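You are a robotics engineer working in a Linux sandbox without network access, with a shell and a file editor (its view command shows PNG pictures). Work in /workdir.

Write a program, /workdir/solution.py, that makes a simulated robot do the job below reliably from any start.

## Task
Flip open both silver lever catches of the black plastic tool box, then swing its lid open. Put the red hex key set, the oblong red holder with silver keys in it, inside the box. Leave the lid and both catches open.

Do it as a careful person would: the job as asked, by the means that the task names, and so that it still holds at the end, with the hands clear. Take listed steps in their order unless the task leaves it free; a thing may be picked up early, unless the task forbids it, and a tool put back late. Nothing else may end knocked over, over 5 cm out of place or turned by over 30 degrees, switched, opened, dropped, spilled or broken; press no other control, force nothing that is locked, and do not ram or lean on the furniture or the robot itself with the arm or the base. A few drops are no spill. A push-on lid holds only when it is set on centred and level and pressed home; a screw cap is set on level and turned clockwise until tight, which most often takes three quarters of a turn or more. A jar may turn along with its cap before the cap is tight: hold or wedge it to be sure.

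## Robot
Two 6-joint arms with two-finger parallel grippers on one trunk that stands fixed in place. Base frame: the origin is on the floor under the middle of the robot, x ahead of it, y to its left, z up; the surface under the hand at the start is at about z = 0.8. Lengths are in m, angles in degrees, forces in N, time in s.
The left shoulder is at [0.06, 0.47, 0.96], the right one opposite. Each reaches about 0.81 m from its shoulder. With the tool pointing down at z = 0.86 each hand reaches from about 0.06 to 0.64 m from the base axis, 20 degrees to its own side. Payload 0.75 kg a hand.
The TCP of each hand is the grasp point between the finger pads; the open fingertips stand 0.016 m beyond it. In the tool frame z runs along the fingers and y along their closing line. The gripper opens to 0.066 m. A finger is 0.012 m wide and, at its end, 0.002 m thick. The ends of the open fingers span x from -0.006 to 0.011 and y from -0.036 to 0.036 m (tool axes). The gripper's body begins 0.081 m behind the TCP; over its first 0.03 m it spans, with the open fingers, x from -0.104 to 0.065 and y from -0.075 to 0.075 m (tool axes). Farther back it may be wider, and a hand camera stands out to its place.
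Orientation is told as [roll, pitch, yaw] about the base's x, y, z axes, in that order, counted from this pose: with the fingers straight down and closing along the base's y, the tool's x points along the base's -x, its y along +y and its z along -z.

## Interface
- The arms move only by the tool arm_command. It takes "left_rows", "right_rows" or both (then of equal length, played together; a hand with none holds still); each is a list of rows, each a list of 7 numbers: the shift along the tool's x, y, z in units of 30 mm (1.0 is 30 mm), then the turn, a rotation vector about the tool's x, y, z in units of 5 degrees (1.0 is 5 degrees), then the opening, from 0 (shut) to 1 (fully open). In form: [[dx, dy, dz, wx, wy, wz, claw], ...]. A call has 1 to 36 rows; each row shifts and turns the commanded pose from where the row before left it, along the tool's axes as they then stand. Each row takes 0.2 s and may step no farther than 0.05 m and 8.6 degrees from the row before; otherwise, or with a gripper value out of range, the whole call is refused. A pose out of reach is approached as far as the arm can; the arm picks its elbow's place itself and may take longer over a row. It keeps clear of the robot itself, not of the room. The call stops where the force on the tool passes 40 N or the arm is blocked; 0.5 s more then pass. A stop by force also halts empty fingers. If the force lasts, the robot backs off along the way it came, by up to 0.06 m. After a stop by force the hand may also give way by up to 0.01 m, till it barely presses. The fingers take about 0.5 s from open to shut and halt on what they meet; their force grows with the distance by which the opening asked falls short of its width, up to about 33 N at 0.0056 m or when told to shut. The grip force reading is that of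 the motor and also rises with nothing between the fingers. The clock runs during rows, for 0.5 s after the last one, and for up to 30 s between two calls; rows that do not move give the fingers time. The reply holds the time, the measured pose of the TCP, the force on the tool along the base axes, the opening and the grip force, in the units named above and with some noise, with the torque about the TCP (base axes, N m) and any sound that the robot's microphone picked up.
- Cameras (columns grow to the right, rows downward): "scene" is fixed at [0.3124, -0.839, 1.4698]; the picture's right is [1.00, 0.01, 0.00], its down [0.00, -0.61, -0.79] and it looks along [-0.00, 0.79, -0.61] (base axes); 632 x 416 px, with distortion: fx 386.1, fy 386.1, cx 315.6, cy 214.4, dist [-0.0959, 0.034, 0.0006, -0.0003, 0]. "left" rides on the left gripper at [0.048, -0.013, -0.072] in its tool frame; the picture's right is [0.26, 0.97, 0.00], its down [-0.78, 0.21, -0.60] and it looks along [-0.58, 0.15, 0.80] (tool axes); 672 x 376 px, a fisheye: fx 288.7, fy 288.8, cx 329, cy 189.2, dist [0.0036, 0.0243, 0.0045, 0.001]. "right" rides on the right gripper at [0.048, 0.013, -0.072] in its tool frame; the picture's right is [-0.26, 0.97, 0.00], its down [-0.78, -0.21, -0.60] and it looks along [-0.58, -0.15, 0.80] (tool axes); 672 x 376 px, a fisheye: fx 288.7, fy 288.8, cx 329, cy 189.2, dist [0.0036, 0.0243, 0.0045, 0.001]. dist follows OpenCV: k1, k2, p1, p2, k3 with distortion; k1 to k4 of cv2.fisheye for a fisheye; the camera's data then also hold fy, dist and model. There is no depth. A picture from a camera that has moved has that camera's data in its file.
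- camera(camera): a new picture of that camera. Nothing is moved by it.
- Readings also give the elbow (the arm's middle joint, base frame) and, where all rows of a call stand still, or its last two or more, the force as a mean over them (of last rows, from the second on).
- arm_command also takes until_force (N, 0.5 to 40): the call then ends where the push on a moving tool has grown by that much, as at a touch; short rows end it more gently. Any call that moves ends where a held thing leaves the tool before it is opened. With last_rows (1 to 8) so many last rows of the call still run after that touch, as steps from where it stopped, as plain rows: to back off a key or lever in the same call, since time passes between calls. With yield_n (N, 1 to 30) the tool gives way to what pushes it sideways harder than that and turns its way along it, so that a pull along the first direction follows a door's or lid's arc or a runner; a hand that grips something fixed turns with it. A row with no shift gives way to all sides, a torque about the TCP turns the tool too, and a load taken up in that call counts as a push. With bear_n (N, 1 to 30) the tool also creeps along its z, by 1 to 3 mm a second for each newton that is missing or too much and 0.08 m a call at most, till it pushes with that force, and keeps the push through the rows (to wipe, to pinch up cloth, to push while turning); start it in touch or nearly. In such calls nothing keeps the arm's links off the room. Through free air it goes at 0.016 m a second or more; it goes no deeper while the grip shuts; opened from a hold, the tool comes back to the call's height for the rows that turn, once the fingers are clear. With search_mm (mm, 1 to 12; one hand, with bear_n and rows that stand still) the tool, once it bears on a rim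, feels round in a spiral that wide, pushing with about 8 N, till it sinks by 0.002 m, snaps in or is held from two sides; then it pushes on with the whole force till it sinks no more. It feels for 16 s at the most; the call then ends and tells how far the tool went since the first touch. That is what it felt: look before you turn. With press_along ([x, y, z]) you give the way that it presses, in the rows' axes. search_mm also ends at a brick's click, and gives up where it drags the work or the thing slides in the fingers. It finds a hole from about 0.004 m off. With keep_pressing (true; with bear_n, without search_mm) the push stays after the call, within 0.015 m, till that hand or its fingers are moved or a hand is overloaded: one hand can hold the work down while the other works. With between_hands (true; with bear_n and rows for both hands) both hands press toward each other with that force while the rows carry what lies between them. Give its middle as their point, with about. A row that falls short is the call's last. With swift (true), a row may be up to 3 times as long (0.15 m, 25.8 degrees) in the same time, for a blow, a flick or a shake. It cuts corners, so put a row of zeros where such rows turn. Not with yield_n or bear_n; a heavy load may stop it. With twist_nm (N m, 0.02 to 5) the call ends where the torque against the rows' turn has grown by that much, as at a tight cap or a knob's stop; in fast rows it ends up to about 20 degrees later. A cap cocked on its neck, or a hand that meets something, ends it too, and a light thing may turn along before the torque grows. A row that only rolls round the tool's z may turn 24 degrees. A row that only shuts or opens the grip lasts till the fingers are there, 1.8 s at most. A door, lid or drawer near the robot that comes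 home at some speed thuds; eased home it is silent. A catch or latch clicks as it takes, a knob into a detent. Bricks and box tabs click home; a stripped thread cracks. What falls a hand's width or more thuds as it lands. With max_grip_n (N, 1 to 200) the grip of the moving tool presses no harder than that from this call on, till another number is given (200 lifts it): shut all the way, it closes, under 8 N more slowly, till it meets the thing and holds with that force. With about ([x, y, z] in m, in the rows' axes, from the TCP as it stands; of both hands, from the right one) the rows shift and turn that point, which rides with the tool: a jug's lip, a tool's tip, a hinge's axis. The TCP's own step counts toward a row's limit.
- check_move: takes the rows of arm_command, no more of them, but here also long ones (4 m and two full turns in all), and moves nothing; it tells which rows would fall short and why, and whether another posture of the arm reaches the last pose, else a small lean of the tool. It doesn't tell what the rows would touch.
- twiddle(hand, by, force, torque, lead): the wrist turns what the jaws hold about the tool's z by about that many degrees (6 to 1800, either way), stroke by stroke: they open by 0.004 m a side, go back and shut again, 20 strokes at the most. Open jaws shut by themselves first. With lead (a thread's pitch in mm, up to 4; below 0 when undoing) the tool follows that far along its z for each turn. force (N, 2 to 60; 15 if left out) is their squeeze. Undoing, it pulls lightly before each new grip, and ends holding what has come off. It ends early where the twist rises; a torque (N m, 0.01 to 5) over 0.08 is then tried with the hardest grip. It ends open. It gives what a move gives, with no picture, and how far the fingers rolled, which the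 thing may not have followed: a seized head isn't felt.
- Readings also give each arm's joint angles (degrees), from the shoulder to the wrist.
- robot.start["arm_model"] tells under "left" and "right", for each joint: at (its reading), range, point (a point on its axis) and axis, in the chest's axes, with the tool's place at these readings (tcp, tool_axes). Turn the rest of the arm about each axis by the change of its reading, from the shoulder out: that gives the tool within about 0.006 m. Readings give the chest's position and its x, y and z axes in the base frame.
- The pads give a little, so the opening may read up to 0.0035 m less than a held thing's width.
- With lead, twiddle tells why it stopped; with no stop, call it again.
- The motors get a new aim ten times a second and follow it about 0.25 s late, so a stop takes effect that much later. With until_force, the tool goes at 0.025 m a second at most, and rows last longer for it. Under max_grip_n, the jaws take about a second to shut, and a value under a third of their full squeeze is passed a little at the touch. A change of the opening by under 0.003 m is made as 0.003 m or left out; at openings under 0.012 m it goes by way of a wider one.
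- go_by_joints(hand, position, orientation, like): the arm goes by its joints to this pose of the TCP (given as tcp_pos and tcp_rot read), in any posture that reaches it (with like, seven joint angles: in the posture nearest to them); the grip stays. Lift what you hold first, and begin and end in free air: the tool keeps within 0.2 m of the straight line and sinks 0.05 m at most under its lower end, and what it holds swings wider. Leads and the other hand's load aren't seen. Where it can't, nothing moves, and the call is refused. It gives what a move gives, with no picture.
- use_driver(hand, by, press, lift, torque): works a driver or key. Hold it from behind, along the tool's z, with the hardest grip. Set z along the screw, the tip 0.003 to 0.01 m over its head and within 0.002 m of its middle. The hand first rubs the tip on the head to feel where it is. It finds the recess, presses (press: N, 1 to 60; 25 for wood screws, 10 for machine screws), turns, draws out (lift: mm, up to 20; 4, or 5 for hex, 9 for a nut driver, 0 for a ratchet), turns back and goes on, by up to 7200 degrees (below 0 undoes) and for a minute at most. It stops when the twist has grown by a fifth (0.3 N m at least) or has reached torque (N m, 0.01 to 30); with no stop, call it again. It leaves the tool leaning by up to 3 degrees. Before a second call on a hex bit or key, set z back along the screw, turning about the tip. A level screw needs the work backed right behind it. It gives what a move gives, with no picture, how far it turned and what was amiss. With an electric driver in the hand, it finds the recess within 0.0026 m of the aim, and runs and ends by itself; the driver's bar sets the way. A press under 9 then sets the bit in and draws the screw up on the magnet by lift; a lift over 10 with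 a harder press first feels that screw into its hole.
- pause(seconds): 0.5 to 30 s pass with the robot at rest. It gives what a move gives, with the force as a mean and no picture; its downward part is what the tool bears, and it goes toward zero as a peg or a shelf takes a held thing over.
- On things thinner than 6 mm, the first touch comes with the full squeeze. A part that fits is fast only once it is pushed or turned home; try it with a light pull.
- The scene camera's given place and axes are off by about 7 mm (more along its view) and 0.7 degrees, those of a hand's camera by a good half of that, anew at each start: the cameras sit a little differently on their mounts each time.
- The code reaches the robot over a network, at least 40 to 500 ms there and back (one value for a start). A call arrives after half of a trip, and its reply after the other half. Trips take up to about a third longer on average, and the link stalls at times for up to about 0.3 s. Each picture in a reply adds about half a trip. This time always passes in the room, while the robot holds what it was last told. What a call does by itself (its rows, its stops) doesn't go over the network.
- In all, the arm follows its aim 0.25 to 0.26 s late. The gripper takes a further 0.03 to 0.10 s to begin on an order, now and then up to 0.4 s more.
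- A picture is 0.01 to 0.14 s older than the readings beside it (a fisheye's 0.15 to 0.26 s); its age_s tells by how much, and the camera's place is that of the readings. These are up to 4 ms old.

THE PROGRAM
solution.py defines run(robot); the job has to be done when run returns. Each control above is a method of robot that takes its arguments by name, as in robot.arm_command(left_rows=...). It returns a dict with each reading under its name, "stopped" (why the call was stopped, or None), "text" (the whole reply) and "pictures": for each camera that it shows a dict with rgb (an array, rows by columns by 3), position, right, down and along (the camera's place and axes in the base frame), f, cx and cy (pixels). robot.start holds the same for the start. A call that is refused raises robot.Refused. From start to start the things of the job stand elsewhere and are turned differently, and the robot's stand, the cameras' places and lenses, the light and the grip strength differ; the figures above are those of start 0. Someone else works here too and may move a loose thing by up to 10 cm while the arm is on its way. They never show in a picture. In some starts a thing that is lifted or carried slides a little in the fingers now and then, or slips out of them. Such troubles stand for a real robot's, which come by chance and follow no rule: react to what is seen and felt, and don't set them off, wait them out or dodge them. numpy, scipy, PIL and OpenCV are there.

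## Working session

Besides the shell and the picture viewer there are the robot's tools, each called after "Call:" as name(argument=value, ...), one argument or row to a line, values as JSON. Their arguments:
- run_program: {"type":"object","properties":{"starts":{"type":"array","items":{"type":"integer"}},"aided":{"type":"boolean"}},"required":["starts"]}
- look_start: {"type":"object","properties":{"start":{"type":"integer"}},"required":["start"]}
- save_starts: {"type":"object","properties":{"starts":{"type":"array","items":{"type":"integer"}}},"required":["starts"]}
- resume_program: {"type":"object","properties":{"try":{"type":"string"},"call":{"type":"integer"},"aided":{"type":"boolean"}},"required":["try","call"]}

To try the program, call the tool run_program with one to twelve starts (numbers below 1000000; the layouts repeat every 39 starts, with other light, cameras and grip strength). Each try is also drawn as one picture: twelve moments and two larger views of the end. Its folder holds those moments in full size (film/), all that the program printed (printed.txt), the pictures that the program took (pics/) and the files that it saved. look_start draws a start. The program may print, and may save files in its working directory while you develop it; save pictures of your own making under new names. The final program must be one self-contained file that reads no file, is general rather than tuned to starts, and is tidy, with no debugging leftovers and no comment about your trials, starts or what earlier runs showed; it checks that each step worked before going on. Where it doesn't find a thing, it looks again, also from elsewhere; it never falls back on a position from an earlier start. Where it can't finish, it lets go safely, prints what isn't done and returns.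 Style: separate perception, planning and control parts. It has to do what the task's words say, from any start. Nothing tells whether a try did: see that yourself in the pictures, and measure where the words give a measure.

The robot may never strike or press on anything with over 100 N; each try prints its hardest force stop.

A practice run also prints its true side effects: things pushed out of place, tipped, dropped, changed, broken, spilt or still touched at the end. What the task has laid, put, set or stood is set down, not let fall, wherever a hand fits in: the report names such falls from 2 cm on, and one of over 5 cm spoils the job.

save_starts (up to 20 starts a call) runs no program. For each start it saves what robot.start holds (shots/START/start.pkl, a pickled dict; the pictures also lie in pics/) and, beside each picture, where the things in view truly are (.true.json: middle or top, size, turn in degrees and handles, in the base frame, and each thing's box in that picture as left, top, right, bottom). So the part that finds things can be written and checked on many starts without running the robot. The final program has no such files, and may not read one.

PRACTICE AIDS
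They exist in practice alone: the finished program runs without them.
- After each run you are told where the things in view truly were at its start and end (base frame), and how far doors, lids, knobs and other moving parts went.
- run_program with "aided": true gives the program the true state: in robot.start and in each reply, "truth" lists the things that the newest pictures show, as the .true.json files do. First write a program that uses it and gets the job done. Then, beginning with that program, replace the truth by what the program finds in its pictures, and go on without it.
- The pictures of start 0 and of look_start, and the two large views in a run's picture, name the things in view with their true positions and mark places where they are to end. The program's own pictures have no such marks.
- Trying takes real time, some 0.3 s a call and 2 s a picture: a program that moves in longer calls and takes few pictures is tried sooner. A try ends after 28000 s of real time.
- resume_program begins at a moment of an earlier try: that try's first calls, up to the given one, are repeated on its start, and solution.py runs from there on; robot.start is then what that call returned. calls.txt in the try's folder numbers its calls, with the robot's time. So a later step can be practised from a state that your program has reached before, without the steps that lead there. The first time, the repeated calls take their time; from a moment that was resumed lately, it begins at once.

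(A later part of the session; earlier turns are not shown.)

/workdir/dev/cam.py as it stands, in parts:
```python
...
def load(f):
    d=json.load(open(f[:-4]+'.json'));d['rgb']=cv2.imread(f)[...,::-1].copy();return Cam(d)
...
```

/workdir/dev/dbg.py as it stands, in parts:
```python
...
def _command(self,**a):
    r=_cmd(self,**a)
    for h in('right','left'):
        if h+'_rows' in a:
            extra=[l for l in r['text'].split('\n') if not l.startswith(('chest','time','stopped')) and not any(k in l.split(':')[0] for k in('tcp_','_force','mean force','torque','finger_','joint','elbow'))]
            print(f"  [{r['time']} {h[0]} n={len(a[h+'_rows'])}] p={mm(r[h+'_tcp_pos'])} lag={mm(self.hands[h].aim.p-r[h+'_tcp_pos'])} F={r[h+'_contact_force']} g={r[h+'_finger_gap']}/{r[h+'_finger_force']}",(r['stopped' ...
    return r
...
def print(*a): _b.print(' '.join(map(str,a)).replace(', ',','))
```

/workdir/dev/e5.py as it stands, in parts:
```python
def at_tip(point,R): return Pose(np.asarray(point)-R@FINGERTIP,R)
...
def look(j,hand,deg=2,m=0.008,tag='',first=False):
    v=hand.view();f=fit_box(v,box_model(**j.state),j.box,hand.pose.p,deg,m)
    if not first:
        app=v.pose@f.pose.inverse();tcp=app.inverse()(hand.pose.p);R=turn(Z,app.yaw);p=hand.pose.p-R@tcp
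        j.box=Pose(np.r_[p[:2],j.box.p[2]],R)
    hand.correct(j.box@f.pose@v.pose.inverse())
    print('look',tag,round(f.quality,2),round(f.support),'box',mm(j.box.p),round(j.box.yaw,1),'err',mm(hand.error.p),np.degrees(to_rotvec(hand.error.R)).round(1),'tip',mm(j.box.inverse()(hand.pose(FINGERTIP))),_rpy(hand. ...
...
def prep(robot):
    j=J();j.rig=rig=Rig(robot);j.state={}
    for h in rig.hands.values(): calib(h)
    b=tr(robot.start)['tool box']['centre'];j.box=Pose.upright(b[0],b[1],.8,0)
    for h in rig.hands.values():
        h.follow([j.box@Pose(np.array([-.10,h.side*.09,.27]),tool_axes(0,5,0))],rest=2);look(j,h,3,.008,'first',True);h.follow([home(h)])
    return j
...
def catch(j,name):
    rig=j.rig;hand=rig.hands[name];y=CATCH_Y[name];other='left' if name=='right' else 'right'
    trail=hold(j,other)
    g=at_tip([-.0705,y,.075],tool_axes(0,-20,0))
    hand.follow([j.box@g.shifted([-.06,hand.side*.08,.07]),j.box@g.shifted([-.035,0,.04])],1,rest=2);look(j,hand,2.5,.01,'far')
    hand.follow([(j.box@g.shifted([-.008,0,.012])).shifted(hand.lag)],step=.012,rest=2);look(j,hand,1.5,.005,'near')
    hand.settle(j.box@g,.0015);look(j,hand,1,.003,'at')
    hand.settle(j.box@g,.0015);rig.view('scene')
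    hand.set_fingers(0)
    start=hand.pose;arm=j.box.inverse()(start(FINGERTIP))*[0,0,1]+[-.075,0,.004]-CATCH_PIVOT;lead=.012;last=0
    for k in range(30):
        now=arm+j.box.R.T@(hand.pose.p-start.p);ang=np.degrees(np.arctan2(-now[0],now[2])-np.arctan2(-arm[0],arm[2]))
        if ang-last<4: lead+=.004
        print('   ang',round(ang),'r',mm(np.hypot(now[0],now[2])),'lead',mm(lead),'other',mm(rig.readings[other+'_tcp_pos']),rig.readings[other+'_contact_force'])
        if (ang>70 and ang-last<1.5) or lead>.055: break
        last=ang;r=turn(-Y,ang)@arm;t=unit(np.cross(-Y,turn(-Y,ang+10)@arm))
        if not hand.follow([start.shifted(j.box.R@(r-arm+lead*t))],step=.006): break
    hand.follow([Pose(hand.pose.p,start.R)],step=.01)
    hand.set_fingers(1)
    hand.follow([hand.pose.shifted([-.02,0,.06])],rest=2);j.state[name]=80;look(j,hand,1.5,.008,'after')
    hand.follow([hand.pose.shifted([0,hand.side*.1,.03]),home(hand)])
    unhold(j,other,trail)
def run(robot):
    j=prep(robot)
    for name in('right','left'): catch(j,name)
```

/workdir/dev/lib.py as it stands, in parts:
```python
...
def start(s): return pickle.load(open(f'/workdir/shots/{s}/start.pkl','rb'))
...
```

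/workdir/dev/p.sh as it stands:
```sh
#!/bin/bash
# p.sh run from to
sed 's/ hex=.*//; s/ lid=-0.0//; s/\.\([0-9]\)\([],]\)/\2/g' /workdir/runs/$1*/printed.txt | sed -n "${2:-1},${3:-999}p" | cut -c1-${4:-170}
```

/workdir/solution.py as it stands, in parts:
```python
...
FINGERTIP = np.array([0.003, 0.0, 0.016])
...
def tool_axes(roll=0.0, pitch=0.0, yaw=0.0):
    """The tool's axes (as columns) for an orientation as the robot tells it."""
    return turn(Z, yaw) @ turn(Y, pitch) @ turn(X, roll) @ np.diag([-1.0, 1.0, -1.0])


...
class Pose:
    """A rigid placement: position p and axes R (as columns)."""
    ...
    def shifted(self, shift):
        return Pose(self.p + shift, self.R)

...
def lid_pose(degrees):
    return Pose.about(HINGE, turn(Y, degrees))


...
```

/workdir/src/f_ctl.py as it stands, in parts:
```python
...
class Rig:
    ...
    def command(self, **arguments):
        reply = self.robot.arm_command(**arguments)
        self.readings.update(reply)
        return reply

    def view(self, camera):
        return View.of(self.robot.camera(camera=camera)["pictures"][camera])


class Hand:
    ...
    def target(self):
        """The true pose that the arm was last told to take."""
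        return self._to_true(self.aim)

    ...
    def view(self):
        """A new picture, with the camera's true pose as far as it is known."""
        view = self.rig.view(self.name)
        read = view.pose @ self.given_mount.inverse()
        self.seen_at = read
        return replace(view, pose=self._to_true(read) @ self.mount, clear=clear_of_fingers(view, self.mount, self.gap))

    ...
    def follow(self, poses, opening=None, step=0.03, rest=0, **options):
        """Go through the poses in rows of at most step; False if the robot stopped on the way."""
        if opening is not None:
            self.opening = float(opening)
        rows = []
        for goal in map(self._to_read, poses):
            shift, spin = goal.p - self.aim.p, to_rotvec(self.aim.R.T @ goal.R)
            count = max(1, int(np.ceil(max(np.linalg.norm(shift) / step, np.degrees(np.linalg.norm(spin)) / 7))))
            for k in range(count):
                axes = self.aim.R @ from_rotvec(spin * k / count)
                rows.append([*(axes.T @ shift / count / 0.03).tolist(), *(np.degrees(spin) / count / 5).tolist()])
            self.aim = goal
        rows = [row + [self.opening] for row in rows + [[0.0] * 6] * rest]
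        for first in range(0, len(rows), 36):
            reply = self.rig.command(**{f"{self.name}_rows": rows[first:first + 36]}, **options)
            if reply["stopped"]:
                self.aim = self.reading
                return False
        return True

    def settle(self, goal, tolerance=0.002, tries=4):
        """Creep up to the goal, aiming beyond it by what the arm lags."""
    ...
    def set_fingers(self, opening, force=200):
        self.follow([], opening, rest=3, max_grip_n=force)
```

```bash
cd /workdir; cat dev/mont.py dev/crop.py; rm -f view/a.png; python3 dev/mont.py view/a.png 3 1 0.8 shots/{0,3,7,12,20,28}/pics/000_scene.png; python3 - <<'E'
import pickle,numpy as np
for s in range(0,39):
    d=pickle.load(open(f'/workdir/shots/{s}/start.pkl','rb'))
    print(s,np.round(d['left_tcp_pos'],2),np.round(d['left_tcp_rot']),np.round(d['right_tcp_pos'],2),np.round(d['right_tcp_rot']),np.round(d['chest position'],3),np.round(d['pictures']['scene']['position'],2))
E
```

```text
import sys,cv2,numpy as np,os
# mont.py out cols scale gamma files...
o,cols,sc,g=sys.argv[1],int(sys.argv[2]),float(sys.argv[3]),float(sys.argv[4])
ims=[]
for f in sys.argv[5:]:
    im=cv2.imread(f); im=(255*(im/255.)**g).astype('uint8')
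    c=np.zeros((416,672,3),'uint8') if any('scene' in x or 'film' in x for x in sys.argv[5:]) else np.zeros((376,672,3),'uint8')
    if im.shape[0]>c.shape[0] or im.shape[1]>672:
        k=min(c.shape[0]/im.shape[0],672/im.shape[1]); im=cv2.resize(im,None,fx=k,fy=k,interpolation=cv2.INTER_AREA)[:c.shape[0],:672]
    c[:im.shape[0],:im.shape[1]]=im
    c=cv2.resize(c,None,fx=sc,fy=sc,interpolation=cv2.INTER_AREA if sc<1 else cv2.INTER_CUBIC)
    p=f.split('/');cv2.putText(c,(p[-3].split('start')[-1]+' ' if len(p)>2 else '')+p[-1][:-4],(5,16),0,0.55,(0,255,255),2); ims.append(c)
while len(ims)%cols: ims.append(ims[0]*0)
cv2.imwrite(o,np.vstack([np.hstack(ims[i:i+cols]) for i in range(0,len(ims),cols)]))
import sys,cv2
f,x0,y0,x1,y1,s,o=sys.argv[1],*map(int,sys.argv[2:7]),sys.argv[7]
im=cv2.imread(f)[y0:y1,x0:x1]
g=float(sys.argv[8]) if len(sys.argv)>8 else 1
im=(255*(im/255.)**g).astype('uint8')
cv2.imwrite(o,cv2.resize(im,None,fx=s,fy=s,interpolation=cv2.INTER_CUBIC))
0 [0.4  0.47 1.11] [0. 0. 0.] [ 0.31 -0.18  1.11] [-0.  0.  0.] [0.   0.   0.96] [ 0.31 -0.84  1.47]
1 [0.28 0.08 1.11] [ 1.  0. -0.] [ 0.28 -0.21  1.15] [-0.  0.  0.] [-0.   -0.    0.96] [ 0.08 -1.06  1.76]
2 [0.29 0.05 1.11] [1. 0. 0.] [ 0.33 -0.26  1.11] [-0.  0.  0.] [ 0.   -0.    0.96] [ 0.31 -0.88  1.4 ]
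3 [0.29 0.05 1.11] [1. 0. 0.] [ 0.3  -0.19  1.11] [-1.  0.  0.] [-0.    0.    0.96] [-0.48 -0.65  1.68]
4 [0.4  0.47 1.11] [0. 1. 0.] [ 0.38 -0.35  1.11] [-0.  0. -0.] [-0.    0.    0.96] [-0.34 -0.34  1.71]
5 [0.28 0.06 1.11] [ 1.  0. -0.] [ 0.29 -0.2   1.15] [-0.  0.  0.] [-0.    0.    0.96] [0.41 0.48 1.47]
6 [0.28 0.07 1.11] [1. 0. 0.] [ 0.34 -0.25  1.11] [-0.  0.  0.] [-0.   -0.    0.96] [0.3  0.82 1.61]
7 [0.28 0.06 1.11] [ 0.  0. -0.] [ 0.33 -0.25  1.11] [-0.  0.  0.] [-0.    0.    0.96] [0.46 0.68 1.84]
8 [0.29 0.03 1.11] [ 1.  0. -0.] [ 0.31 -0.17  1.11] [-0.  0.  0.] [-0.   -0.    0.96] [0.44 0.56 1.89]
9 [0.28 0.06 1.11] [1. 0. 0.] [ 0.33 -0.25  1.11] [-0.  0.  0.] [0.   0.   0.96] [-0.29 -0.49  1.55]
10 [0.29 0.04 1.11] [ 1.  0. -0.] [ 0.29 -0.2   1.14] [-0.  0.  0.] [0.   0.   0.96] [ 0.12 -0.76  1.55]
11 [0.28 0.08 1.11] [ 1.  0. -0.] [ 0.31 -0.18  1.11] [-0.  0.  0.] [-0.   -0.    0.96] [0.23 0.76 1.68]
12 [0.4  0.47 1.13] [-0.  0.  0.] [ 0.28 -0.22  1.14] [-0.  0.  0.] [-0.    0.    0.96] [-0.75 -0.38  1.67]
13 [0.28 0.07 1.11] [1. 0. 0.] [ 0.29 -0.21  1.14] [-0.  0.  0.] [-0.   -0.    0.96] [ 0.48 -0.66  1.55]
14 [0.29 0.05 1.11] [ 1.  0. -0.] [ 0.38 -0.31  1.11] [-0.  1.  0.] [-0.   -0.    0.96] [ 0.27 -0.78  1.41]
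15 [0.28 0.07 1.11] [ 1.  0. -0.] [ 0.3  -0.19  1.11] [-0.  0.  0.] [ 0.   -0.    0.96] [ 0.06 -1.13  1.61]
16 [0.28 0.07 1.11] [ 1.  0. -0.] [ 0.29 -0.2   1.14] [-0.  0.  0.] [-0.   -0.    0.96] [ 0.39 -0.72  1.56]
17 [0.29 0.05 1.11] [1. 0. 0.] [ 0.34 -0.25  1.11] [-0.  0.  0.] [-0.   -0.    0.96] [0.39 0.36 1.67]
18 [0.28 0.09 1.13] [1. 0. 0.] [ 0.3  -0.19  1.11] [-0.  0.  0.] [-0.    0.    0.96] [ 0.41 -1.09  1.58]
19 [0.28 0.07 1.11] [ 0.  0. -0.] [ 0.32 -0.27  1.13] [-0.  0.  0.] [-0.   -0.    0.96] [-0.29 -0.49  1.49]
20 [0.4  0.47 1.11] [0. 1. 0.] [ 0.4  -0.37  1.11] [-0.  0.  0.] [-0.   -0.    0.96] [0.03 0.65 1.66]
21 [0.29 0.03 1.11] [1. 0. 0.] [ 0.29 -0.2   1.11] [-0.  0.  0.] [-0.    0.    0.96] [ 0.36 -0.93  1.93]
22 [0.29 0.03 1.11] [1. 0. 0.] [ 0.29 -0.2   1.13] [-0.  0.  0.] [0.   0.   0.96] [0.32 0.85 1.55]
23 [0.4  0.47 1.11] [0. 0. 0.] [ 0.3  -0.19  1.11] [-0.  0.  0.] [-0.    0.    0.96] [-0.15  0.89  1.9 ]
24 [0.29 0.03 1.11] [ 1.  0. -0.] [ 0.3  -0.19  1.15] [-0.  0.  0.] [-0.    0.    0.96] [ 0.37 -0.86  1.57]
25 [0.4  0.47 1.11] [0. 1. 0.] [ 0.37 -0.3   1.11] [-0.  0.  0.] [-0.   -0.    0.96] [-0.2  -0.42  1.66]
26 [0.29 0.06 1.11] [1. 0. 0.] [ 0.31 -0.18  1.11] [-1.  0.  0.] [0.   0.   0.96] [ 0.35 -0.68  1.56]
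27 [0.28 0.06 1.11] [ 1.  0. -0.] [ 0.33 -0.26  1.11] [-0.  0.  0.] [-0.    0.    0.96] [-0.19 -0.17  2.04]
28 [0.29 0.05 1.11] [ 1.  0. -0.] [ 0.31 -0.18  1.11] [-1.  0.  0.] [0.   0.   0.96] [ 0.1  -0.77  1.58]
29 [0.4  0.47 1.1 ] [0. 1. 0.] [ 0.32 -0.26  1.11] [-0.  0.  0.] [-0.    0.    0.96] [-0.4  -0.3   1.71]
30 [0.4  0.47 1.1 ] [0. 0. 0.] [ 0.36 -0.31  1.11] [-0.  0.  0.] [0.   0.   0.96] [-0.46 -0.56  1.85]
31 [0.29 0.05 1.11] [ 1.  0. -0.] [ 0.3  -0.18  1.14] [-0.  0.  0.] [0.   0.   0.96] [-0.21 -0.48  1.56]
32 [0.29 0.06 1.11] [1. 0. 0.] [ 0.34 -0.25  1.11] [-0.  0.  0.] [ 0.   -0.    0.96] [-0.21 -0.6   1.53]
33 [0.29 0.04 1.11] [1. 0. 0.] [ 0.3  -0.19  1.11] [-0.  0.  0.] [0.   0.   0.96] [ 0.41 -1.17  1.63]
34 [0.29 0.05 1.11] [ 1.  0. -0.] [ 0.31 -0.18  1.11] [-0.  0.  0.] [-0.   -0.    0.96] [ 0.28 -0.83  1.4 ]
35 [0.28 0.09 1.11] [ 1.  0. -0.] [ 0.29 -0.21  1.14] [-0.  0.  0.] [-0.   -0.    0.96] [ 0.24 -0.84  1.4 ]
36 [0.28 0.06 1.11] [ 1.  0. -0.] [ 0.36 -0.29  1.11] [-0.  0.  0.] [ 0.   -0.    0.96] [-0.05 -0.55  1.6 ]
37 [0.28 0.07 1.11] [1. 0. 0.] [ 0.31 -0.17  1.13] [-1.  0.  0.] [0.   0.   0.96] [ 0.31 -1.16  1.61]
38 [0.28 0.07 1.11] [1. 0. 0.] [ 0.28 -0.22  1.17] [-0.  0.  0.] [0.   0.   0.96] [ 0.27 -1.15  2.28]
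```

View /workdir/view/a.png

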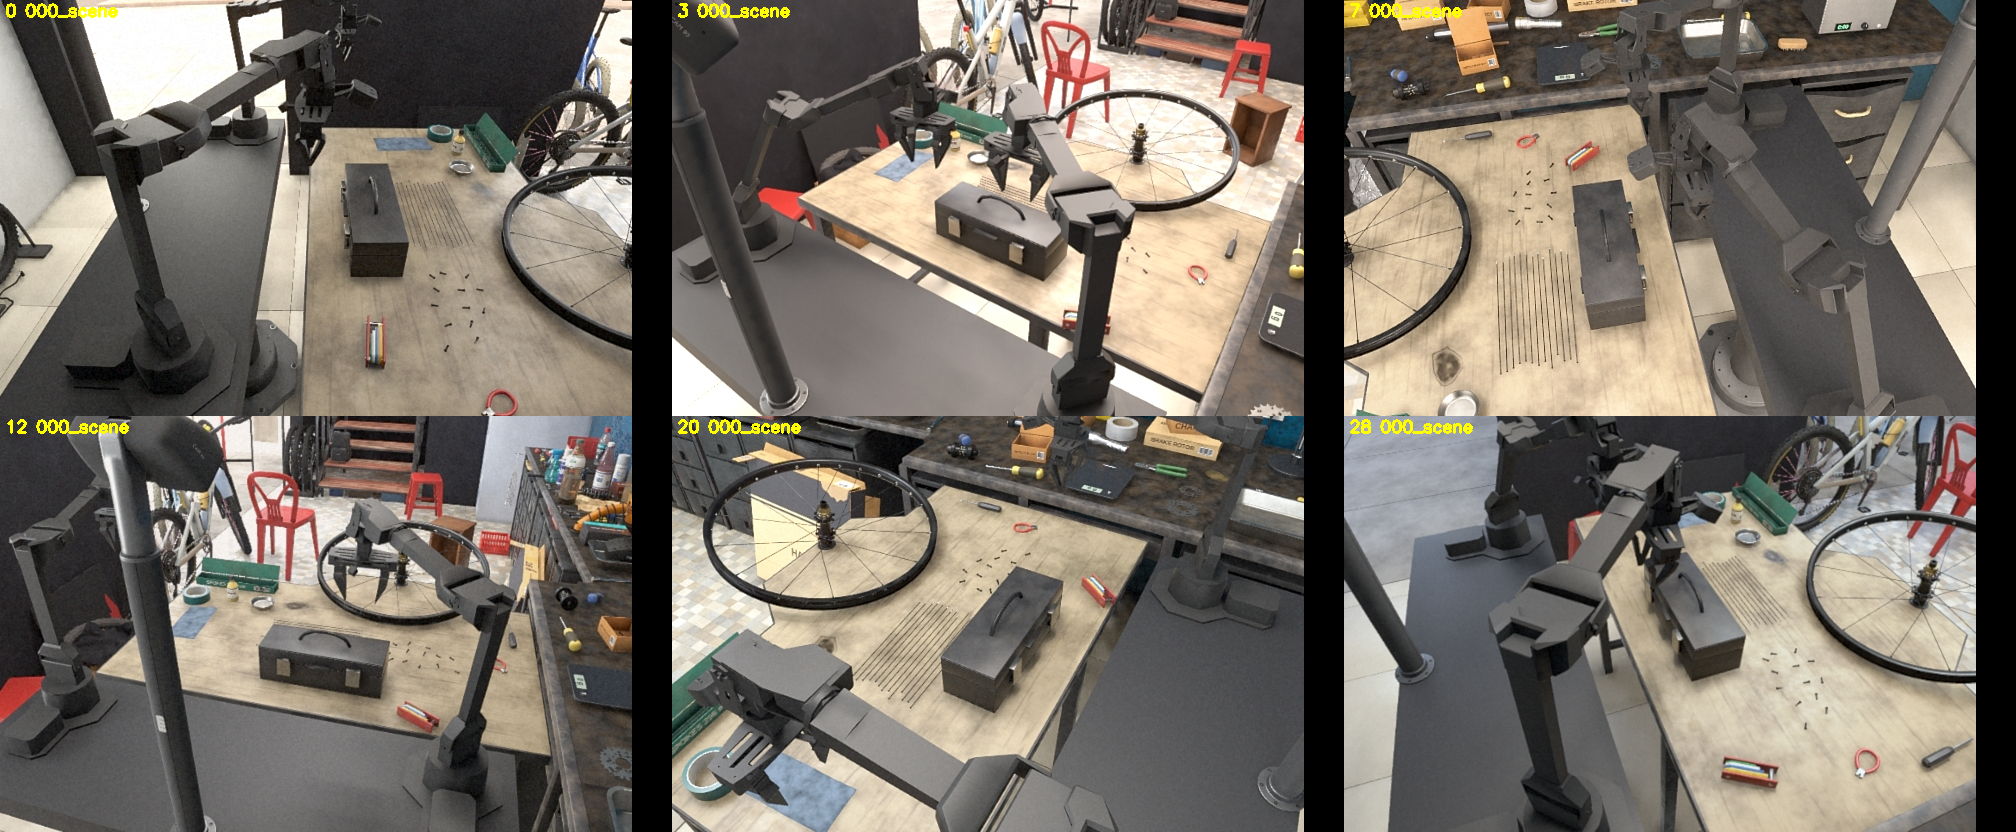

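```bash
cd /workdir; python3 - <<'E'
s=open('src/f_ctl.py').read()
s=s.replace('''        self.readings.update(reply)
        return reply
''','''        self.readings.update(reply)
        if reply["stopped"]:
            for hand in self.hands.values():
                hand.aim = hand.reading
        return reply
''').replace('''            if reply["stopped"]:
                self.aim = self.reading
                return False''','''            if reply["stopped"]:
                return False''')
open('src/f_ctl.py','w').write(s)
s=open('dev/e5.py').read()
s=s.replace("if (ang>70 and ang-last<1.5) or lead>.055: break","if ang>74 or lead>.055 or hand.gap<.03: break")
s=s.replace("np.array([-.10,h.side*.09,.27])","np.array([-.10,h.side*.11,.25])")
s=s.replace('''    for name in('right','left'): catch(j,name)
''','''    for name in('right','left'): catch(j,name)
    print('STATE',[(n,h.mount.p.tolist(),h.mount.R.tolist(),h.error.p.tolist(),h.error.R.tolist()) for n,h in j.rig.hands.items()],j.box.p.tolist(),j.box.yaw)
    hand=j.rig.hands['right']
    g=at_tip([-.0665,0,.066],tool_axes(0,-62,0))
    hand.follow([j.box@g.shifted([-.06,-.04,.10]),j.box@g.shifted([-.05,0,.02])],1,rest=2);look(j,hand,3,.01,'lid far')
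    hand.settle(j.box@g.shifted([-.022,0,0]),.003);look(j,hand,1.5,.005,'lid near')
    hand.set_fingers(.5);hand.settle(j.box@g,.002);hand.view();j.rig.view('scene')
    for a in range(4,41,4):
        hand.follow([(j.box@Pose(lid_pose(a)(g(FINGERTIP))-g.R@FINGERTIP,g.R))],step=.01)
    hand.view();j.rig.view('scene')
    hand.follow([hand.target.shifted([0,0,-.04])],step=.01,rest=4);hand.view();j.rig.view('scene')
''')
open('dev/e6.py','w').write(s)
s=open('dev/dbg.py').read()
s=s.replace("('chest','time','stopped')","('chest','time','stopped','stops so')")
open('dev/dbg.py','w').write(s)
E
cat src/[a-f]_*.py dev/dbg.py dev/e6.py > solution.py
```

```text
(no output)
```

Call:
run_program(
  starts=[0],
  aided=true,
)

```text
start 0: the program ran to its end; ended at 145 s after 114 calls; force stops 0; side effects: none; picture: runs/008_start0/film.png
truly, at the start (base frame, m): left tool box catch middle [0.378, 0.045, 0.865], turned to 0.0 degrees (shut 0.0, open 80.0); right tool box catch middle [0.378, -0.145, 0.865], turned to 0.0 degrees (shut 0.0, open 80.0); tool box lid middle [0.448, -0.05, 0.9], turned to -0.0 degrees (shut 0.0, open 105.0); hex key set middle [0.427, -0.404, 0.814], turned 84.0 degrees; tool box middle [0.45, -0.05, 0.837], turned -90.0 degrees; shop rag middle [0.625, 0.452, 0.801], its own corners [[0.521, 0.494, 0.801], [0.522, 0.494, 0.803], [0.721, 0.503, 0.802], [0.72, 0.506, 0.801]], 52% lying open
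truly, at the end (base frame, m): left tool box catch middle [0.383, 0.05, 0.865], turned to 0.0 degrees (shut 0.0, open 80.0); right tool box catch middle [0.362, -0.14, 0.84], turned to 80.0 degrees (shut 0.0, open 80.0); tool box lid middle [0.453, -0.046, 0.9], turned to -0.0 degrees (shut 0.0, open 105.0); hex key set middle [0.427, -0.404, 0.814], turned 84.0 degrees; tool box middle [0.454, -0.046, 0.837], turned -91.0 degrees; spoke middle [0.562, 0.034, 0.802], turned 4.0 degrees; spoke middle [0.576, 0.035, 0.802], turned 177.0 degrees; spoke middle [0.589, 0.018, 0.802], turned 4.0 degrees; spoke middle [0.604, 0.047, 0.802], turned 5.0 degrees; spoke middle [0.617, 0.029, 0.802], turned 4.0 degrees; spoke middle [0.631, 0.036, 0.802], turned 177.0 degrees; spoke middle [0.645, 0.028, 0.802], turned 177.0 degrees; spoke middle [0.66, 0.022, 0.802], turned 178.0 degrees; spoke middle [0.674, 0.024, 0.802], turned 178.0 degrees; spoke middle [0.686, 0.033, 0.802], turned 178.0 degrees; spoke middle [0.701, 0.039, 0.802], turned 5.0 degrees
truly, parts that move: left tool box catch turns from 0 (shut) to 80 (open) degrees: 0 at the start, 0 to 0.3 on the way, 0 at the end; right tool box catch turns from 0 (shut) to 80 (open) degrees: 0 at the start, 0 to 80 on the way, 80 at the end; tool box lid turns from 0 (shut) to 105 (open) degrees: -0 at the start, -0 to 0.4 on the way, -0 at the end
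  [128.4 r n=3] p=[348.0,-47.8,875.1] lag=[-1.4,0.3,-4.2] F=[-3.3,-14.9,3.9] g=0.033/0.2   R=80.0 L=0.0 lid=-0.0 box=[431,-47,837],-90 hex=[427,-404,814],84
  [130.0 r n=4] p=[367.6,-52.3,872.8] lag=[2.7,2.0,4.2] F=[-6.4,-4.9,-1.9] g=0.033/0.1   R=80.0 L=0.0 lid=-0.0 box=[439,-47,837],-91 hex=[427,-404,814],84
  [131.0 r n=2] p=[371.3,-52.3,874.4] lag=[3.1,3.6,10.9] F=[-4.7,-9.0,-6.0] g=0.033/0.1   R=80.0 L=-0.0 lid=0.4 box=[443,-47,837],-90 hex=[427,-404,814],84
  [132.1 r n=2] p=[372.6,-51.4,875.6] lag=[2.2,4.3,16.5] F=[-3.8,-7.2,-7.7] g=0.0332/0.6   R=80.0 L=-0.0 lid=0.4 box=[444,-46,838],-90 hex=[427,-404,814],84
  [133.1 r n=2] p=[372.3,-51.5,875.9] lag=[1.6,5.1,21.8] F=[-0.4,-2.8,-13.4] g=0.033/0.1   R=80.0 L=-0.0 lid=0.4 box=[444,-46,838],-90 hex=[427,-404,814],84
  [134.4 r n=1] p=[372.4,-52.6,875.6] lag=[-0.7,1.9,14.7] F=[4.8,17.5,-11.1] g=0.0328/0.2   R=80.0 L=-0.0 lid=0.4 box=[445,-46,837],-90 hex=[427,-404,814],84
  [135.2 r n=1] p=[372.3,-52.3,880.8] lag=[0.1,1.6,18.6] F=[4.3,13.4,-12.7] g=0.033/0.1   R=80.0 L=-0.0 lid=0.4 box=[446,-46,839],-90 hex=[427,-404,814],84
  [136.1 r n=1] p=[371.8,-52.5,888.1] lag=[1.9,1.8,20.3] F=[2.3,6.4,-12.0] g=0.033/0.1   R=80.0 L=-0.0 lid=0.4 box=[447,-46,840],-90 hex=[427,-404,814],84
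  [136.9 r n=1] p=[371.9,-52.6,894.9] lag=[3.7,1.8,22.4] F=[-0.7,0.9,-14.1] g=0.0328/0.0   R=80.0 L=-0.0 lid=0.4 box=[449,-46,842],-90 hex=[427,-404,814],84
  [137.8 r n=1] p=[374.7,-52.3,910.4] lag=[3.5,1.5,15.7] F=[-1.3,-3.2,-7.4] g=0.033/0.2   R=80.0 L=0.0 lid=-0.0 box=[457,-47,838],-90 hex=[427,-404,814],84
  [138.6 r n=1] p=[379.1,-51.5,920.0] lag=[2.2,0.6,14.6] F=[-0.5,-3.2,-9.7] g=0.033/0.1   R=80.0 L=0.0 lid=-0.0 box=[454,-46,837],-91 hex=[427,-404,814],84
  [139.5 r n=1] p=[383.2,-50.9,927.8] lag=[1.9,-0.1,15.1] F=[-1.0,-2.9,-8.8] g=0.033/0.0   R=80.0 L=0.0 lid=-0.0 box=[454,-46,837],-91 hex=[427,-404,814],84
  [140.3 r n=1] p=[387.2,-51.5,936.0] lag=[2.2,0.4,15.0] F=[-1.5,-2.1,-7.6] g=0.033/0.0   R=80.0 L=0.0 lid=-0.0 box=[454,-46,837],-91 hex=[427,-404,814],84
  [141.2 r n=1] p=[392.9,-52.1,943.7] lag=[1.4,0.9,15.0] F=[-1.2,-2.3,-7.9] g=0.033/0.1   R=80.0 L=0.0 lid=-0.0 box=[454,-46,837],-91 hex=[427,-404,814],84
  [142.0 r n=1] p=[398.2,-53.3,951.1] lag=[1.4,1.9,14.9] F=[-2.5,-1.5,-8.8] g=0.033/0.1   R=80.0 L=0.0 lid=-0.0 box=[454,-46,837],-91 hex=[427,-404,814],84
  [144.9 r n=9] p=[400.0,-50.2,935.1] lag=[-0.4,-1.2,-9.1] F=[0.1,3.5,5.0] g=0.033/0.0   R=80.0 L=0.0 lid=-0.0 box=[454,-46,837],-91 hex=[427,-404,814],84
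```

```bash
cd /workdir; dev/p.sh 008 18 140 150
```

```text
  [28.9 l n=2] p=[456,-34,934] lag=[-9,5,-30] F=[14,-16,20] g=0.0132/33.3   R=0.0 L=0.0 box=[454,-52,837],-90
  [29.9 l n=2] p=[456,-34,934] lag=[-11,6,-39] F=[15,-16,22] g=0.0132/33.0   R=0.0 L=0.0 box=[453,-51,837],-90
  [32.4 r n=9] p=[348,-160,926] lag=[1,4,-1] F=[-7,-13,-2] g=0.066/0.2   R=0.0 L=0.0 box=[453,-51,837],-90
look far 0.71 125 box [453,-47,800] 0.5 err [-7,6,1] [ 3.3  1.9 -1] tip [-111,-105,111] [  0.9 -18.3  -0]
  [34.7 r n=6] p=[377,-147,901] lag=[4,2,-0] F=[-10,-10,0] g=0.066/0.2   R=0.0 L=0.0 box=[453,-51,837],-90
look near 0.7 98 box [452,-47,800] 0.7 err [-7,6,0] [ 3.2  1.5 -1] tip [-81,-92,85] [ -0.2 -20.1   0]
  [36.3 r n=3] p=[388,-147,890] lag=[4,0,-0] F=[-11,-11,1] g=0.066/0.2   R=0.0 L=0.0 box=[453,-51,837],-90
  [37.4 r n=2] p=[388,-146,890] lag=[3,-2,-0] F=[-4,-1,2] g=0.066/0.1   R=0.0 L=0.0 box=[453,-51,837],-90
  [38.4 r n=2] p=[388,-146,889] lag=[3,-5,0] F=[1,8,3] g=0.066/0.2   R=0.0 L=0.0 box=[453,-51,837],-90
  [39.5 r n=2] p=[388,-151,886] lag=[3,-3,4] F=[5,11,1] g=0.066/0.1   R=0.0 L=0.0 box=[453,-51,837],-90
look at 0.63 80 box [451,-46,800] 0.8 err [-7,6,0] [ 3.3  1.6 -1] tip [-69,-96,70] [ -0.1 -19.1   0]
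  [41.0 r n=2] p=[388,-151,886] lag=[2,-1,8] F=[3,5,-5] g=0.066/0.0   R=0.0 L=0.0 box=[453,-51,837],-90
  [42.0 r n=2] p=[387,-153,887] lag=[2,3,12] F=[-1,-3,-9] g=0.066/0.1   R=0.0 L=0.0 box=[453,-51,837],-90
  [43.0 r n=2] p=[388,-150,891] lag=[1,3,11] F=[-2,-5,-7] g=0.066/0.1   R=0.0 L=0.0 box=[453,-51,837],-90
  [44.7 r n=3] p=[386,-149,891] lag=[2,3,10] F=[-5,-11,-7] g=0.0356/33.4   R=0.0 L=0.0 box=[452,-51,837],-90
   ang 0 r 40.1 lead 16.0 other [454,-34,934] [4,-6,20]
  [46.4 r n=5] p=[383,-149,891] lag=[-11,-0,-5] F=[19,15,6] g=0.0358/33.1   R=1.2 L=0.0 box=[450,-51,837],-91
   ang 4 r 40.8 lead 16.0 other [453,-34,933] [5,-3,19]
  [47.2 r n=1] p=[380,-149,890] lag=[-10,-0,-6] F=[14,12,7] g=0.0358/32.5   R=6.6 L=0.0 box=[450,-51,837],-91
   ang 9 r 40.9 lead 16.0 other [453,-34,933] [5,-5,20]
  [48.1 r n=1] p=[376,-149,889] lag=[-9,-0,-8] F=[13,11,9] g=0.0358/33.3   R=11.7 L=0.0 box=[450,-51,837],-91
   ang 15 r 41.5 lead 16.0 other [453,-34,933] [5,-5,19]
  [48.9 r n=1] p=[372,-149,888] lag=[-8,-0,-8] F=[11,10,11] g=0.0358/33.4   R=17.2 L=0.0 box=[450,-51,837],-91
   ang 20 r 41.6 lead 16.0 other [453,-34,933] [4,-4,19]
  [49.8 r n=1] p=[370,-149,886] lag=[-8,-0,-10] F=[9,8,12] g=0.0358/33.2   R=22.0 L=0.0 box=[450,-51,837],-91
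   ang 25 r 41.8 lead 16.0 other [453,-34,933] [4,-4,20]
  [50.6 r n=1] p=[367,-149,883] lag=[-7,-0,-10] F=[7,6,12] g=0.0358/33.0   R=27.1 L=0.0 box=[450,-51,837],-91
   ang 30 r 41.8 lead 16.0 other [453,-34,933] [5,-6,19]
  [51.5 r n=1] p=[364,-149,881] lag=[-6,-0,-11] F=[4,3,13] g=0.0358/32.9   R=31.9 L=0.0 box=[450,-51,837],-91
   ang 35 r 42.1 lead 16.0 other [453,-34,933] [3,-6,19]
  [52.3 r n=1] p=[362,-149,879] lag=[-5,-0,-12] F=[2,2,13] g=0.0356/33.2   R=35.4 L=0.0 box=[450,-51,837],-91
   ang 38 r 42.1 lead 20.0 other [453,-34,933] [5,-4,19]
  [53.3 r n=2] p=[359,-149,875] lag=[-5,-0,-14] F=[0,-1,15] g=0.0358/33.1   R=43.0 L=0.0 box=[450,-51,837],-91
   ang 46 r 42.3 lead 20.0 other [453,-34,933] [4,-4,19]
  [54.2 r n=1] p=[356,-148,869] lag=[-2,-1,-13] F=[-1,-1,15] g=0.0358/33.0   R=52.4 L=0.0 box=[450,-51,837],-91
   ang 55 r 42.3 lead 20.0 other [453,-34,933] [4,-3,19]
  [55.2 r n=2] p=[353,-148,860] lag=[-0,-1,-11] F=[-3,-2,15] g=0.0358/32.9   R=66.0 L=0.0 box=[451,-51,837],-90
   ang 68 r 41.7 lead 20.0 other [454,-33,933] [5,-3,20]
  [56.3 r n=2] p=[353,-147,850] lag=[1,-1,-10] F=[-6,-2,16] g=0.0358/32.9   R=80.0 L=0.0 box=[451,-50,837],-90
   ang 82 r 41.3 lead 20.0 other [454,-33,933] [4,-3,19]
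  [57.3 r n=2] p=[353,-147,850] lag=[0,0,0] F=[-3,-6,-0] g=0.0356/33.1   R=80.0 L=0.0 box=[451,-50,837],-90
  [58.8 r n=3] p=[353,-148,850] lag=[0,0,-0] F=[-5,-6,0] g=0.0656/0.2   R=80.0 L=0.0 box=[451,-50,837],-90
  [60.4 r n=5] p=[332,-152,897] lag=[0,4,12] F=[-0,-1,-10] g=0.0656/0.1   R=80.0 L=0.0 box=[451,-50,837],-90
look after 0.6 84 box [451,-45,800] 0.5 err [-7,6,0] [ 3.   1.7 -1] tip [-125,-99,82] [ -2.7 -17.9   0]
  [63.2 r n=9] p=[335,-257,1049] lag=[2,1,0] F=[-11,-7,-8] g=0.0656/0.0   R=80.0 L=0.0 box=[451,-50,837],-90
  [65.3 l n=7] p=[453,-33,933] lag=[0,-1,6] F=[-13,17,0] g=0.0122/33.5   R=80.0 L=0.0 box=[451,-51,837],-90
  [67.0 l n=3] p=[454,-33,935] lag=[-0,-1,4] F=[-6,6,1] g=0.0656/0.1   R=80.0 L=0.0 box=[451,-51,837],-90
  [71.0 l n=17] p=[336,248,1041] lag=[-1,3,6] F=[10,-9,2] g=0.0656/0.0   R=80.0 L=0.0 box=[451,-51,837],-90
  [75.2 r n=18] p=[447,-98,988] lag=[-1,0,-7] F=[2,1,7] g=0.0656/0.0   R=80.0 L=0.0 box=[451,-51,837],-90
look hold 0.65 54 box [442,-44,800] 0.1 err [-7,6,11] [ 3.6  1.1 -1] tip [1,-36,188] [ 25.1  30.  -77]
  [77.7 r n=7] p=[449,-72,930] lag=[-0,3,-5] F=[-11,-13,4] g=0.0656/0.1   R=80.0 L=0.0 box=[451,-50,837],-91
  [78.7 r n=2] p=[451,-69,930] lag=[-1,3,-4] F=[-13,-14,0] g=0.0656/0.0   R=80.0 L=0.0 box=[452,-49,837],-91
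  [80.4 r n=3] p=[451,-68,927] lag=[-0,2,-2] F=[-5,-7,2] g=0.0122/33.1   R=80.0 L=0.0 box=[452,-49,837],-91
  [81.4 r n=2] p=[453,-66,927] lag=[-2,0,-11] F=[2,0,9] g=0.0124/33.5   R=80.0 L=0.0 box=[454,-47,837],-91
  [82.5 r n=2] p=[454,-65,927] lag=[-5,-3,-19] F=[7,6,17] g=0.0124/33.1   R=80.0 L=0.0 box=[455,-47,837],-91
  [83.7 r n=3] p=[453,-64,926] lag=[-7,-7,-28] F=[12,12,18] g=0.0126/32.8   R=80.0 L=0.0 box=[455,-47,837],-91
  [85.0 r n=3] p=[453,-65,925] lag=[-9,-10,-36] F=[17,15,22] g=0.0126/32.9   R=80.0 L=0.0 box=[454,-47,837],-91
  [87.8 l n=11] p=[339,55,927] lag=[-0,-2,1] F=[-6,14,-1] g=0.0656/0.0   R=80.0 L=0.0 box=[452,-49,837],-91
look far 0.6 105 box [452,-45,800] -1.1 err [-4,-2,1] [ 0.3 -0.7  0] tip [-116,96,112] [  3.  -20.7  -0]
  [90.1 l n=6] p=[375,54,901] lag=[1,-2,1] F=[-8,13,0] g=0.0656/0.1   R=80.0 L=0.0 box=[452,-49,837],-91
look near 0.59 87 box [451,-46,800] -0.9 err [-4,-2,1] [-0.3 -0.3  0] tip [-79,97,86] [  0.7 -20.1  -1]
  [91.9 l n=3] p=[385,50,889] lag=[0,-1,1] F=[-10,14,0] g=0.0656/0.0   R=80.0 L=0.0 box=[452,-49,837],-91
look at 0.61 81 box [452,-46,800] -0.9 err [-4,-2,1] [-0.2 -0.3  0] tip [-70,94,75] [  1.2 -20.3  -1]
  [94.1 l n=3] p=[385,51,889] lag=[0,-1,1] F=[-1,2,6] g=0.0356/32.8   R=80.0 L=0.0 box=[452,-49,837],-91
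   ang 0 r 38.8 lead 16.0 other [452,-68,921] [8,7,17]
  [95.4 l n=3] p=[383,51,889] lag=[-12,-0,-5] F=[15,-16,8] g=0.0356/32.8   R=80.0 L=0.1 box=[450,-49,837],-91
   ang 3 r 39.2 lead 20.0 other [451,-67,921] [6,5,17]
  [96.5 l n=2] p=[380,52,889] lag=[-15,-0,-9] F=[17,-20,10] g=0.0356/32.7   R=80.0 L=0.2 box=[448,-48,837],-91
   ang 7 r 39.9 lead 24.0 other [450,-67,920] [4,5,17]
  [97.5 l n=2] p=[378,52,889] lag=[-18,-1,-12] F=[19,-18,12] g=0.0356/33.0   R=80.0 L=0.2 box=[446,-47,837],-90
   ang 10 r 40.4 lead 28.0 other [448,-66,920] [3,3,18]
  [98.5 l n=2] p=[376,53,888] lag=[-21,-1,-16] F=[19,-18,15] g=0.0356/32.9   R=80.0 L=0.2 box=[445,-47,837],-90
   ang 12 r 40.9 lead 32.0 other [447,-65,920] [1,4,18]
  [99.4 l n=1] p=[375,53,888] lag=[-24,-1,-19] F=[21,-18,16] g=0.0356/33.0   R=80.0 L=0.2 box=[444,-46,837],-90
   ang 14 r 41.4 lead 36.0 other [446,-64,920] [0,3,20]
  [100.2 l n=1] p=[373,53,888] lag=[-26,-2,-23] F=[21,-15,18] g=0.0356/32.9   R=80.0 L=0.2 box=[443,-45,837],-90
   ang 17 r 41.9 lead 40.0 other [445,-64,920] [1,3,18]
  [101.1 l n=1] p=[373,53,887] lag=[-29,-2,-27] F=[23,-16,21] g=0.0356/32.9   R=80.0 L=0.3 box=[443,-45,837],-90
   ang 18 r 41.8 lead 44.0 other [445,-64,920] [-0,4,18]
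  [101.9 l n=1] p=[372,54,887] lag=[-31,-2,-30] F=[22,-13,21] g=0.0356/32.8   R=80.0 L=0.3 box=[443,-45,837],-90
   ang 19 r 41.8 lead 48.0 other [445,-64,920] [-0,3,18]
  [102.8 l n=1] p=[366,54,881] lag=[-28,-2,-28] F=[19,-8,19] g=0.0356/32.6   R=80.0 L=0.2 box=[442,-45,837],-89
   ang 30 r 40.9 lead 48.0 other [444,-63,920] [-1,2,18]
  [104.6 l n=2] p=[340,53,844] lag=[0,0,0] F=[-5,10,-1] g=0.0/26.0 stopped in row 2 (left hand): the held thing left the tool; the commanded pose is n
  [105.4 l n=1] p=[341,52,842] lag=[-0,1,1] F=[3,-9,-0] g=0.0/25.6   R=80.0 L=0.0 box=[443,-46,837],-89
  [107.9 l n=3] p=[341,52,842] lag=[-0,1,1] F=[-0,2,-0] g=0.0658/0.1   R=80.0 L=0.0 box=[443,-46,837],-89
  [109.6 l n=5] p=[321,56,888] lag=[0,-3,14] F=[0,0,-9] g=0.0658/0.1   R=80.0 L=0.0 box=[443,-46,837],-89
look after 0.42 53 box [445,-43,800] 1.1 err [-4,-2,1] [ 0.2 -1.1  0] tip [-123,100,73] [  3.  -21.1  -2]
  [112.6 l n=10] p=[336,252,1040] lag=[-1,0,8] F=[0,-0,-7] g=0.0658/0.0   R=80.0 L=0.0 box=[443,-46,837],-89
  [115.4 r n=11] p=[445,-67,920] lag=[4,1,4] F=[-15,-13,-7] g=0.0092/32.2   R=80.0 L=-0.0 lid=0.4 box=[442,-47,837],-90
  [117.1 r n=3] p=[454,-67,930] lag=[-3,1,-4] F=[0,-3,1] g=0.0656/0.1   R=80.0 L=0.0 box=[431,-47,837],-90
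  [121.3 r n=18] p=[340,-254,1036] lag=[-3,-2,2] F=[12,9,3] g=0.066/0.0   R=80.0 L=0.0 box=[431,-47,837],-90
STATE [('right',[0.04049432410855351,0.011633829205703005,-0.06482186070279525],[[-0.263660960184581,-0.771637973956263,-0.5788417186271388],[0.964497
  [124.8 r n=14] p=[326,-55,890] lag=[-2,2,-5] F=[-5,-14,4] g=0.066/0.0   R=80.0 L=0.0 box=[431,-47,837],-90
look lid far 0.28 41 box [443,-44,800] -0.6 err [-7,6,-0] [ 5.1  3.3 -1] tip [-111,-5,80] [  2.4 -60.5  -1]
  [126.6 r n=4] p=[347,-48,874] lag=[-1,1,-4] F=[-3,-14,5] g=0.066/0.1   R=80.0 L=0.0 box=[431,-47,837],-90
look lid near 0.31 44 box [443,-46,800] -1.4 err [-7,6,-5] [ 3.3  1.5 -1] tip [-90,1,60] [ -4.  -64.1   3]
  [128.4 r n=3] p=[348,-47,875] lag=[-1,0,-4] F=[-3,-14,3] g=0.033/0.2   R=80.0 L=0.0 box=[431,-47,837],-90
  [130.0 r n=4] p=[367,-52,872] lag=[2,2,4] F=[-6,-4,-1] g=0.033/0.1   R=80.0 L=0.0 box=[439,-47,837],-91
  [131.0 r n=2] p=[371,-52,874] lag=[3,3,10] F=[-4,-9,-6] g=0.033/0.1   R=80.0 L=-0.0 lid=0.4 box=[443,-47,837],-90
  [132.1 r n=2] p=[372,-51,875] lag=[2,4,16] F=[-3,-7,-7] g=0.0332/0.6   R=80.0 L=-0.0 lid=0.4 box=[444,-46,838],-90
  [133.1 r n=2] p=[372,-51,875] lag=[1,5,21] F=[-0,-2,-13] g=0.033/0.1   R=80.0 L=-0.0 lid=0.4 box=[444,-46,838],-90
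  [134.4 r n=1] p=[372,-52,875] lag=[-0,1,14] F=[4,17,-11] g=0.0328/0.2   R=80.0 L=-0.0 lid=0.4 box=[445,-46,837],-90
  [135.2 r n=1] p=[372,-52,880] lag=[0,1,18] F=[4,13,-12] g=0.033/0.1   R=80.0 L=-0.0 lid=0.4 box=[446,-46,839],-90
  [136.1 r n=1] p=[371,-52,888] lag=[1,1,20] F=[2,6,-12] g=0.033/0.1   R=80.0 L=-0.0 lid=0.4 box=[447,-46,840],-90
  [136.9 r n=1] p=[371,-52,894] lag=[3,1,22] F=[-0,0,-14] g=0.0328/0.0   R=80.0 L=-0.0 lid=0.4 box=[449,-46,842],-90
  [137.8 r n=1] p=[374,-52,910] lag=[3,1,15] F=[-1,-3,-7] g=0.033/0.2   R=80.0 L=0.0 box=[457,-47,838],-90
  [138.6 r n=1] p=[379,-51,920] lag=[2,0,14] F=[-0,-3,-9] g=0.033/0.1   R=80.0 L=0.0 box=[454,-46,837],-91
  [139.5 r n=1] p=[383,-50,927] lag=[1,-0,15] F=[-1,-2,-8] g=0.033/0.0   R=80.0 L=0.0 box=[454,-46,837],-91
  [140.3 r n=1] p=[387,-51,936] lag=[2,0,15] F=[-1,-2,-7] g=0.033/0.0   R=80.0 L=0.0 box=[454,-46,837],-91
  [141.2 r n=1] p=[392,-52,943] lag=[1,0,15] F=[-1,-2,-7] g=0.033/0.1   R=80.0 L=0.0 box=[454,-46,837],-91
  [142.0 r n=1] p=[398,-53,951] lag=[1,1,14] F=[-2,-1,-8] g=0.033/0.1   R=80.0 L=0.0 box=[454,-46,837],-91
  [144.9 r n=9] p=[400,-50,935] lag=[-0,-1,-9] F=[0,3,5] g=0.033/0.0   R=80.0 L=0.0 box=[454,-46,837],-91
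```

```bash
cd /workdir; grep -n "" runs/008_start0/calls.txt | sed -n 66,76p | cut -c1-200; grep STATE runs/008_start0/printed.txt; ls runs/008_start0/pics | grep png | tr '\n' ' '
```

```text
66:66 90.2 s camera
67:67 91.9 s arm_command
68:68 92.0 s camera
69:69 92.4 s camera
70:70 94.1 s arm_command
71:71 95.4 s arm_command
72:72 96.5 s arm_command
73:73 97.5 s arm_command
74:74 98.5 s arm_command
75:75 99.4 s arm_command
76:76 100.2 s arm_command
STATE [('right',[0.04049432410855351,0.011633829205703005,-0.06482186070279525],[[-0.263660960184581,-0.771637973956263,-0.5788417186271388],[0.9644978840299154,-0.22025532416303317,-0.14571006787334018],[-0.015057548816493745,-0.59670966920816,0.8023159233725381]],[-0.007513874714925262,0.006575768117972752,0.010991920912885256],[[0.9993278128100112,0.03210812508332682,0.017691547443327856],[-0.030929850880672884,0.9975170510295923,-0.06326987617725793],[-0.019679097332758005,0.0626801500521123,0.9978396323663138]]),('left',[0.041573277159040696,-0.01457211171886103,-0.06926219624312444],[[0.25603589145753053,-0.7731666440995207,-0.5802232007921027],[0.9665379709580972,0.21457424024029353,0.14057825621875314],[0.015810533885740618,-0.5968008343469257,0.8022336262841782]],[-0.004429672942282636,-0.002425209112409017,0.001252694906906604],[[0.9997916530975249,-0.007248436659755351,-0.019081681295735342],[0.007173178024784844,0.9999662340606781,-0.0040095205948717984],[0.019110099741913023,0.0038718089273788625,0.999809888521134]])] [0.44521407048841777,-0.043714342307461455,0.8] 1.0986731153021465
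000_left.png 000_right.png 000_scene.png 002_right.png 005_left.png 007_right.png 011_left.png 015_left.png 026_right.png 028_right.png 034_right.png 039_scene.png 059_right.png 067_right.png 078_left.png 080_left.png 082_left.png 083_scene.png 101_left.png 109_right.png 111_right.png 118_right.png 119_scene.png 131_right.png 132_scene.png 134_right.png 135_scene.png 
```

```bash
cd /workdir; rm -f view/a.png; python3 dev/mont.py view/a.png 2 1.4 0.6 runs/008_start0/pics/{034_right,082_left,080_left,101_left,109_right,111_right}.png
```

```text
(no output)
```

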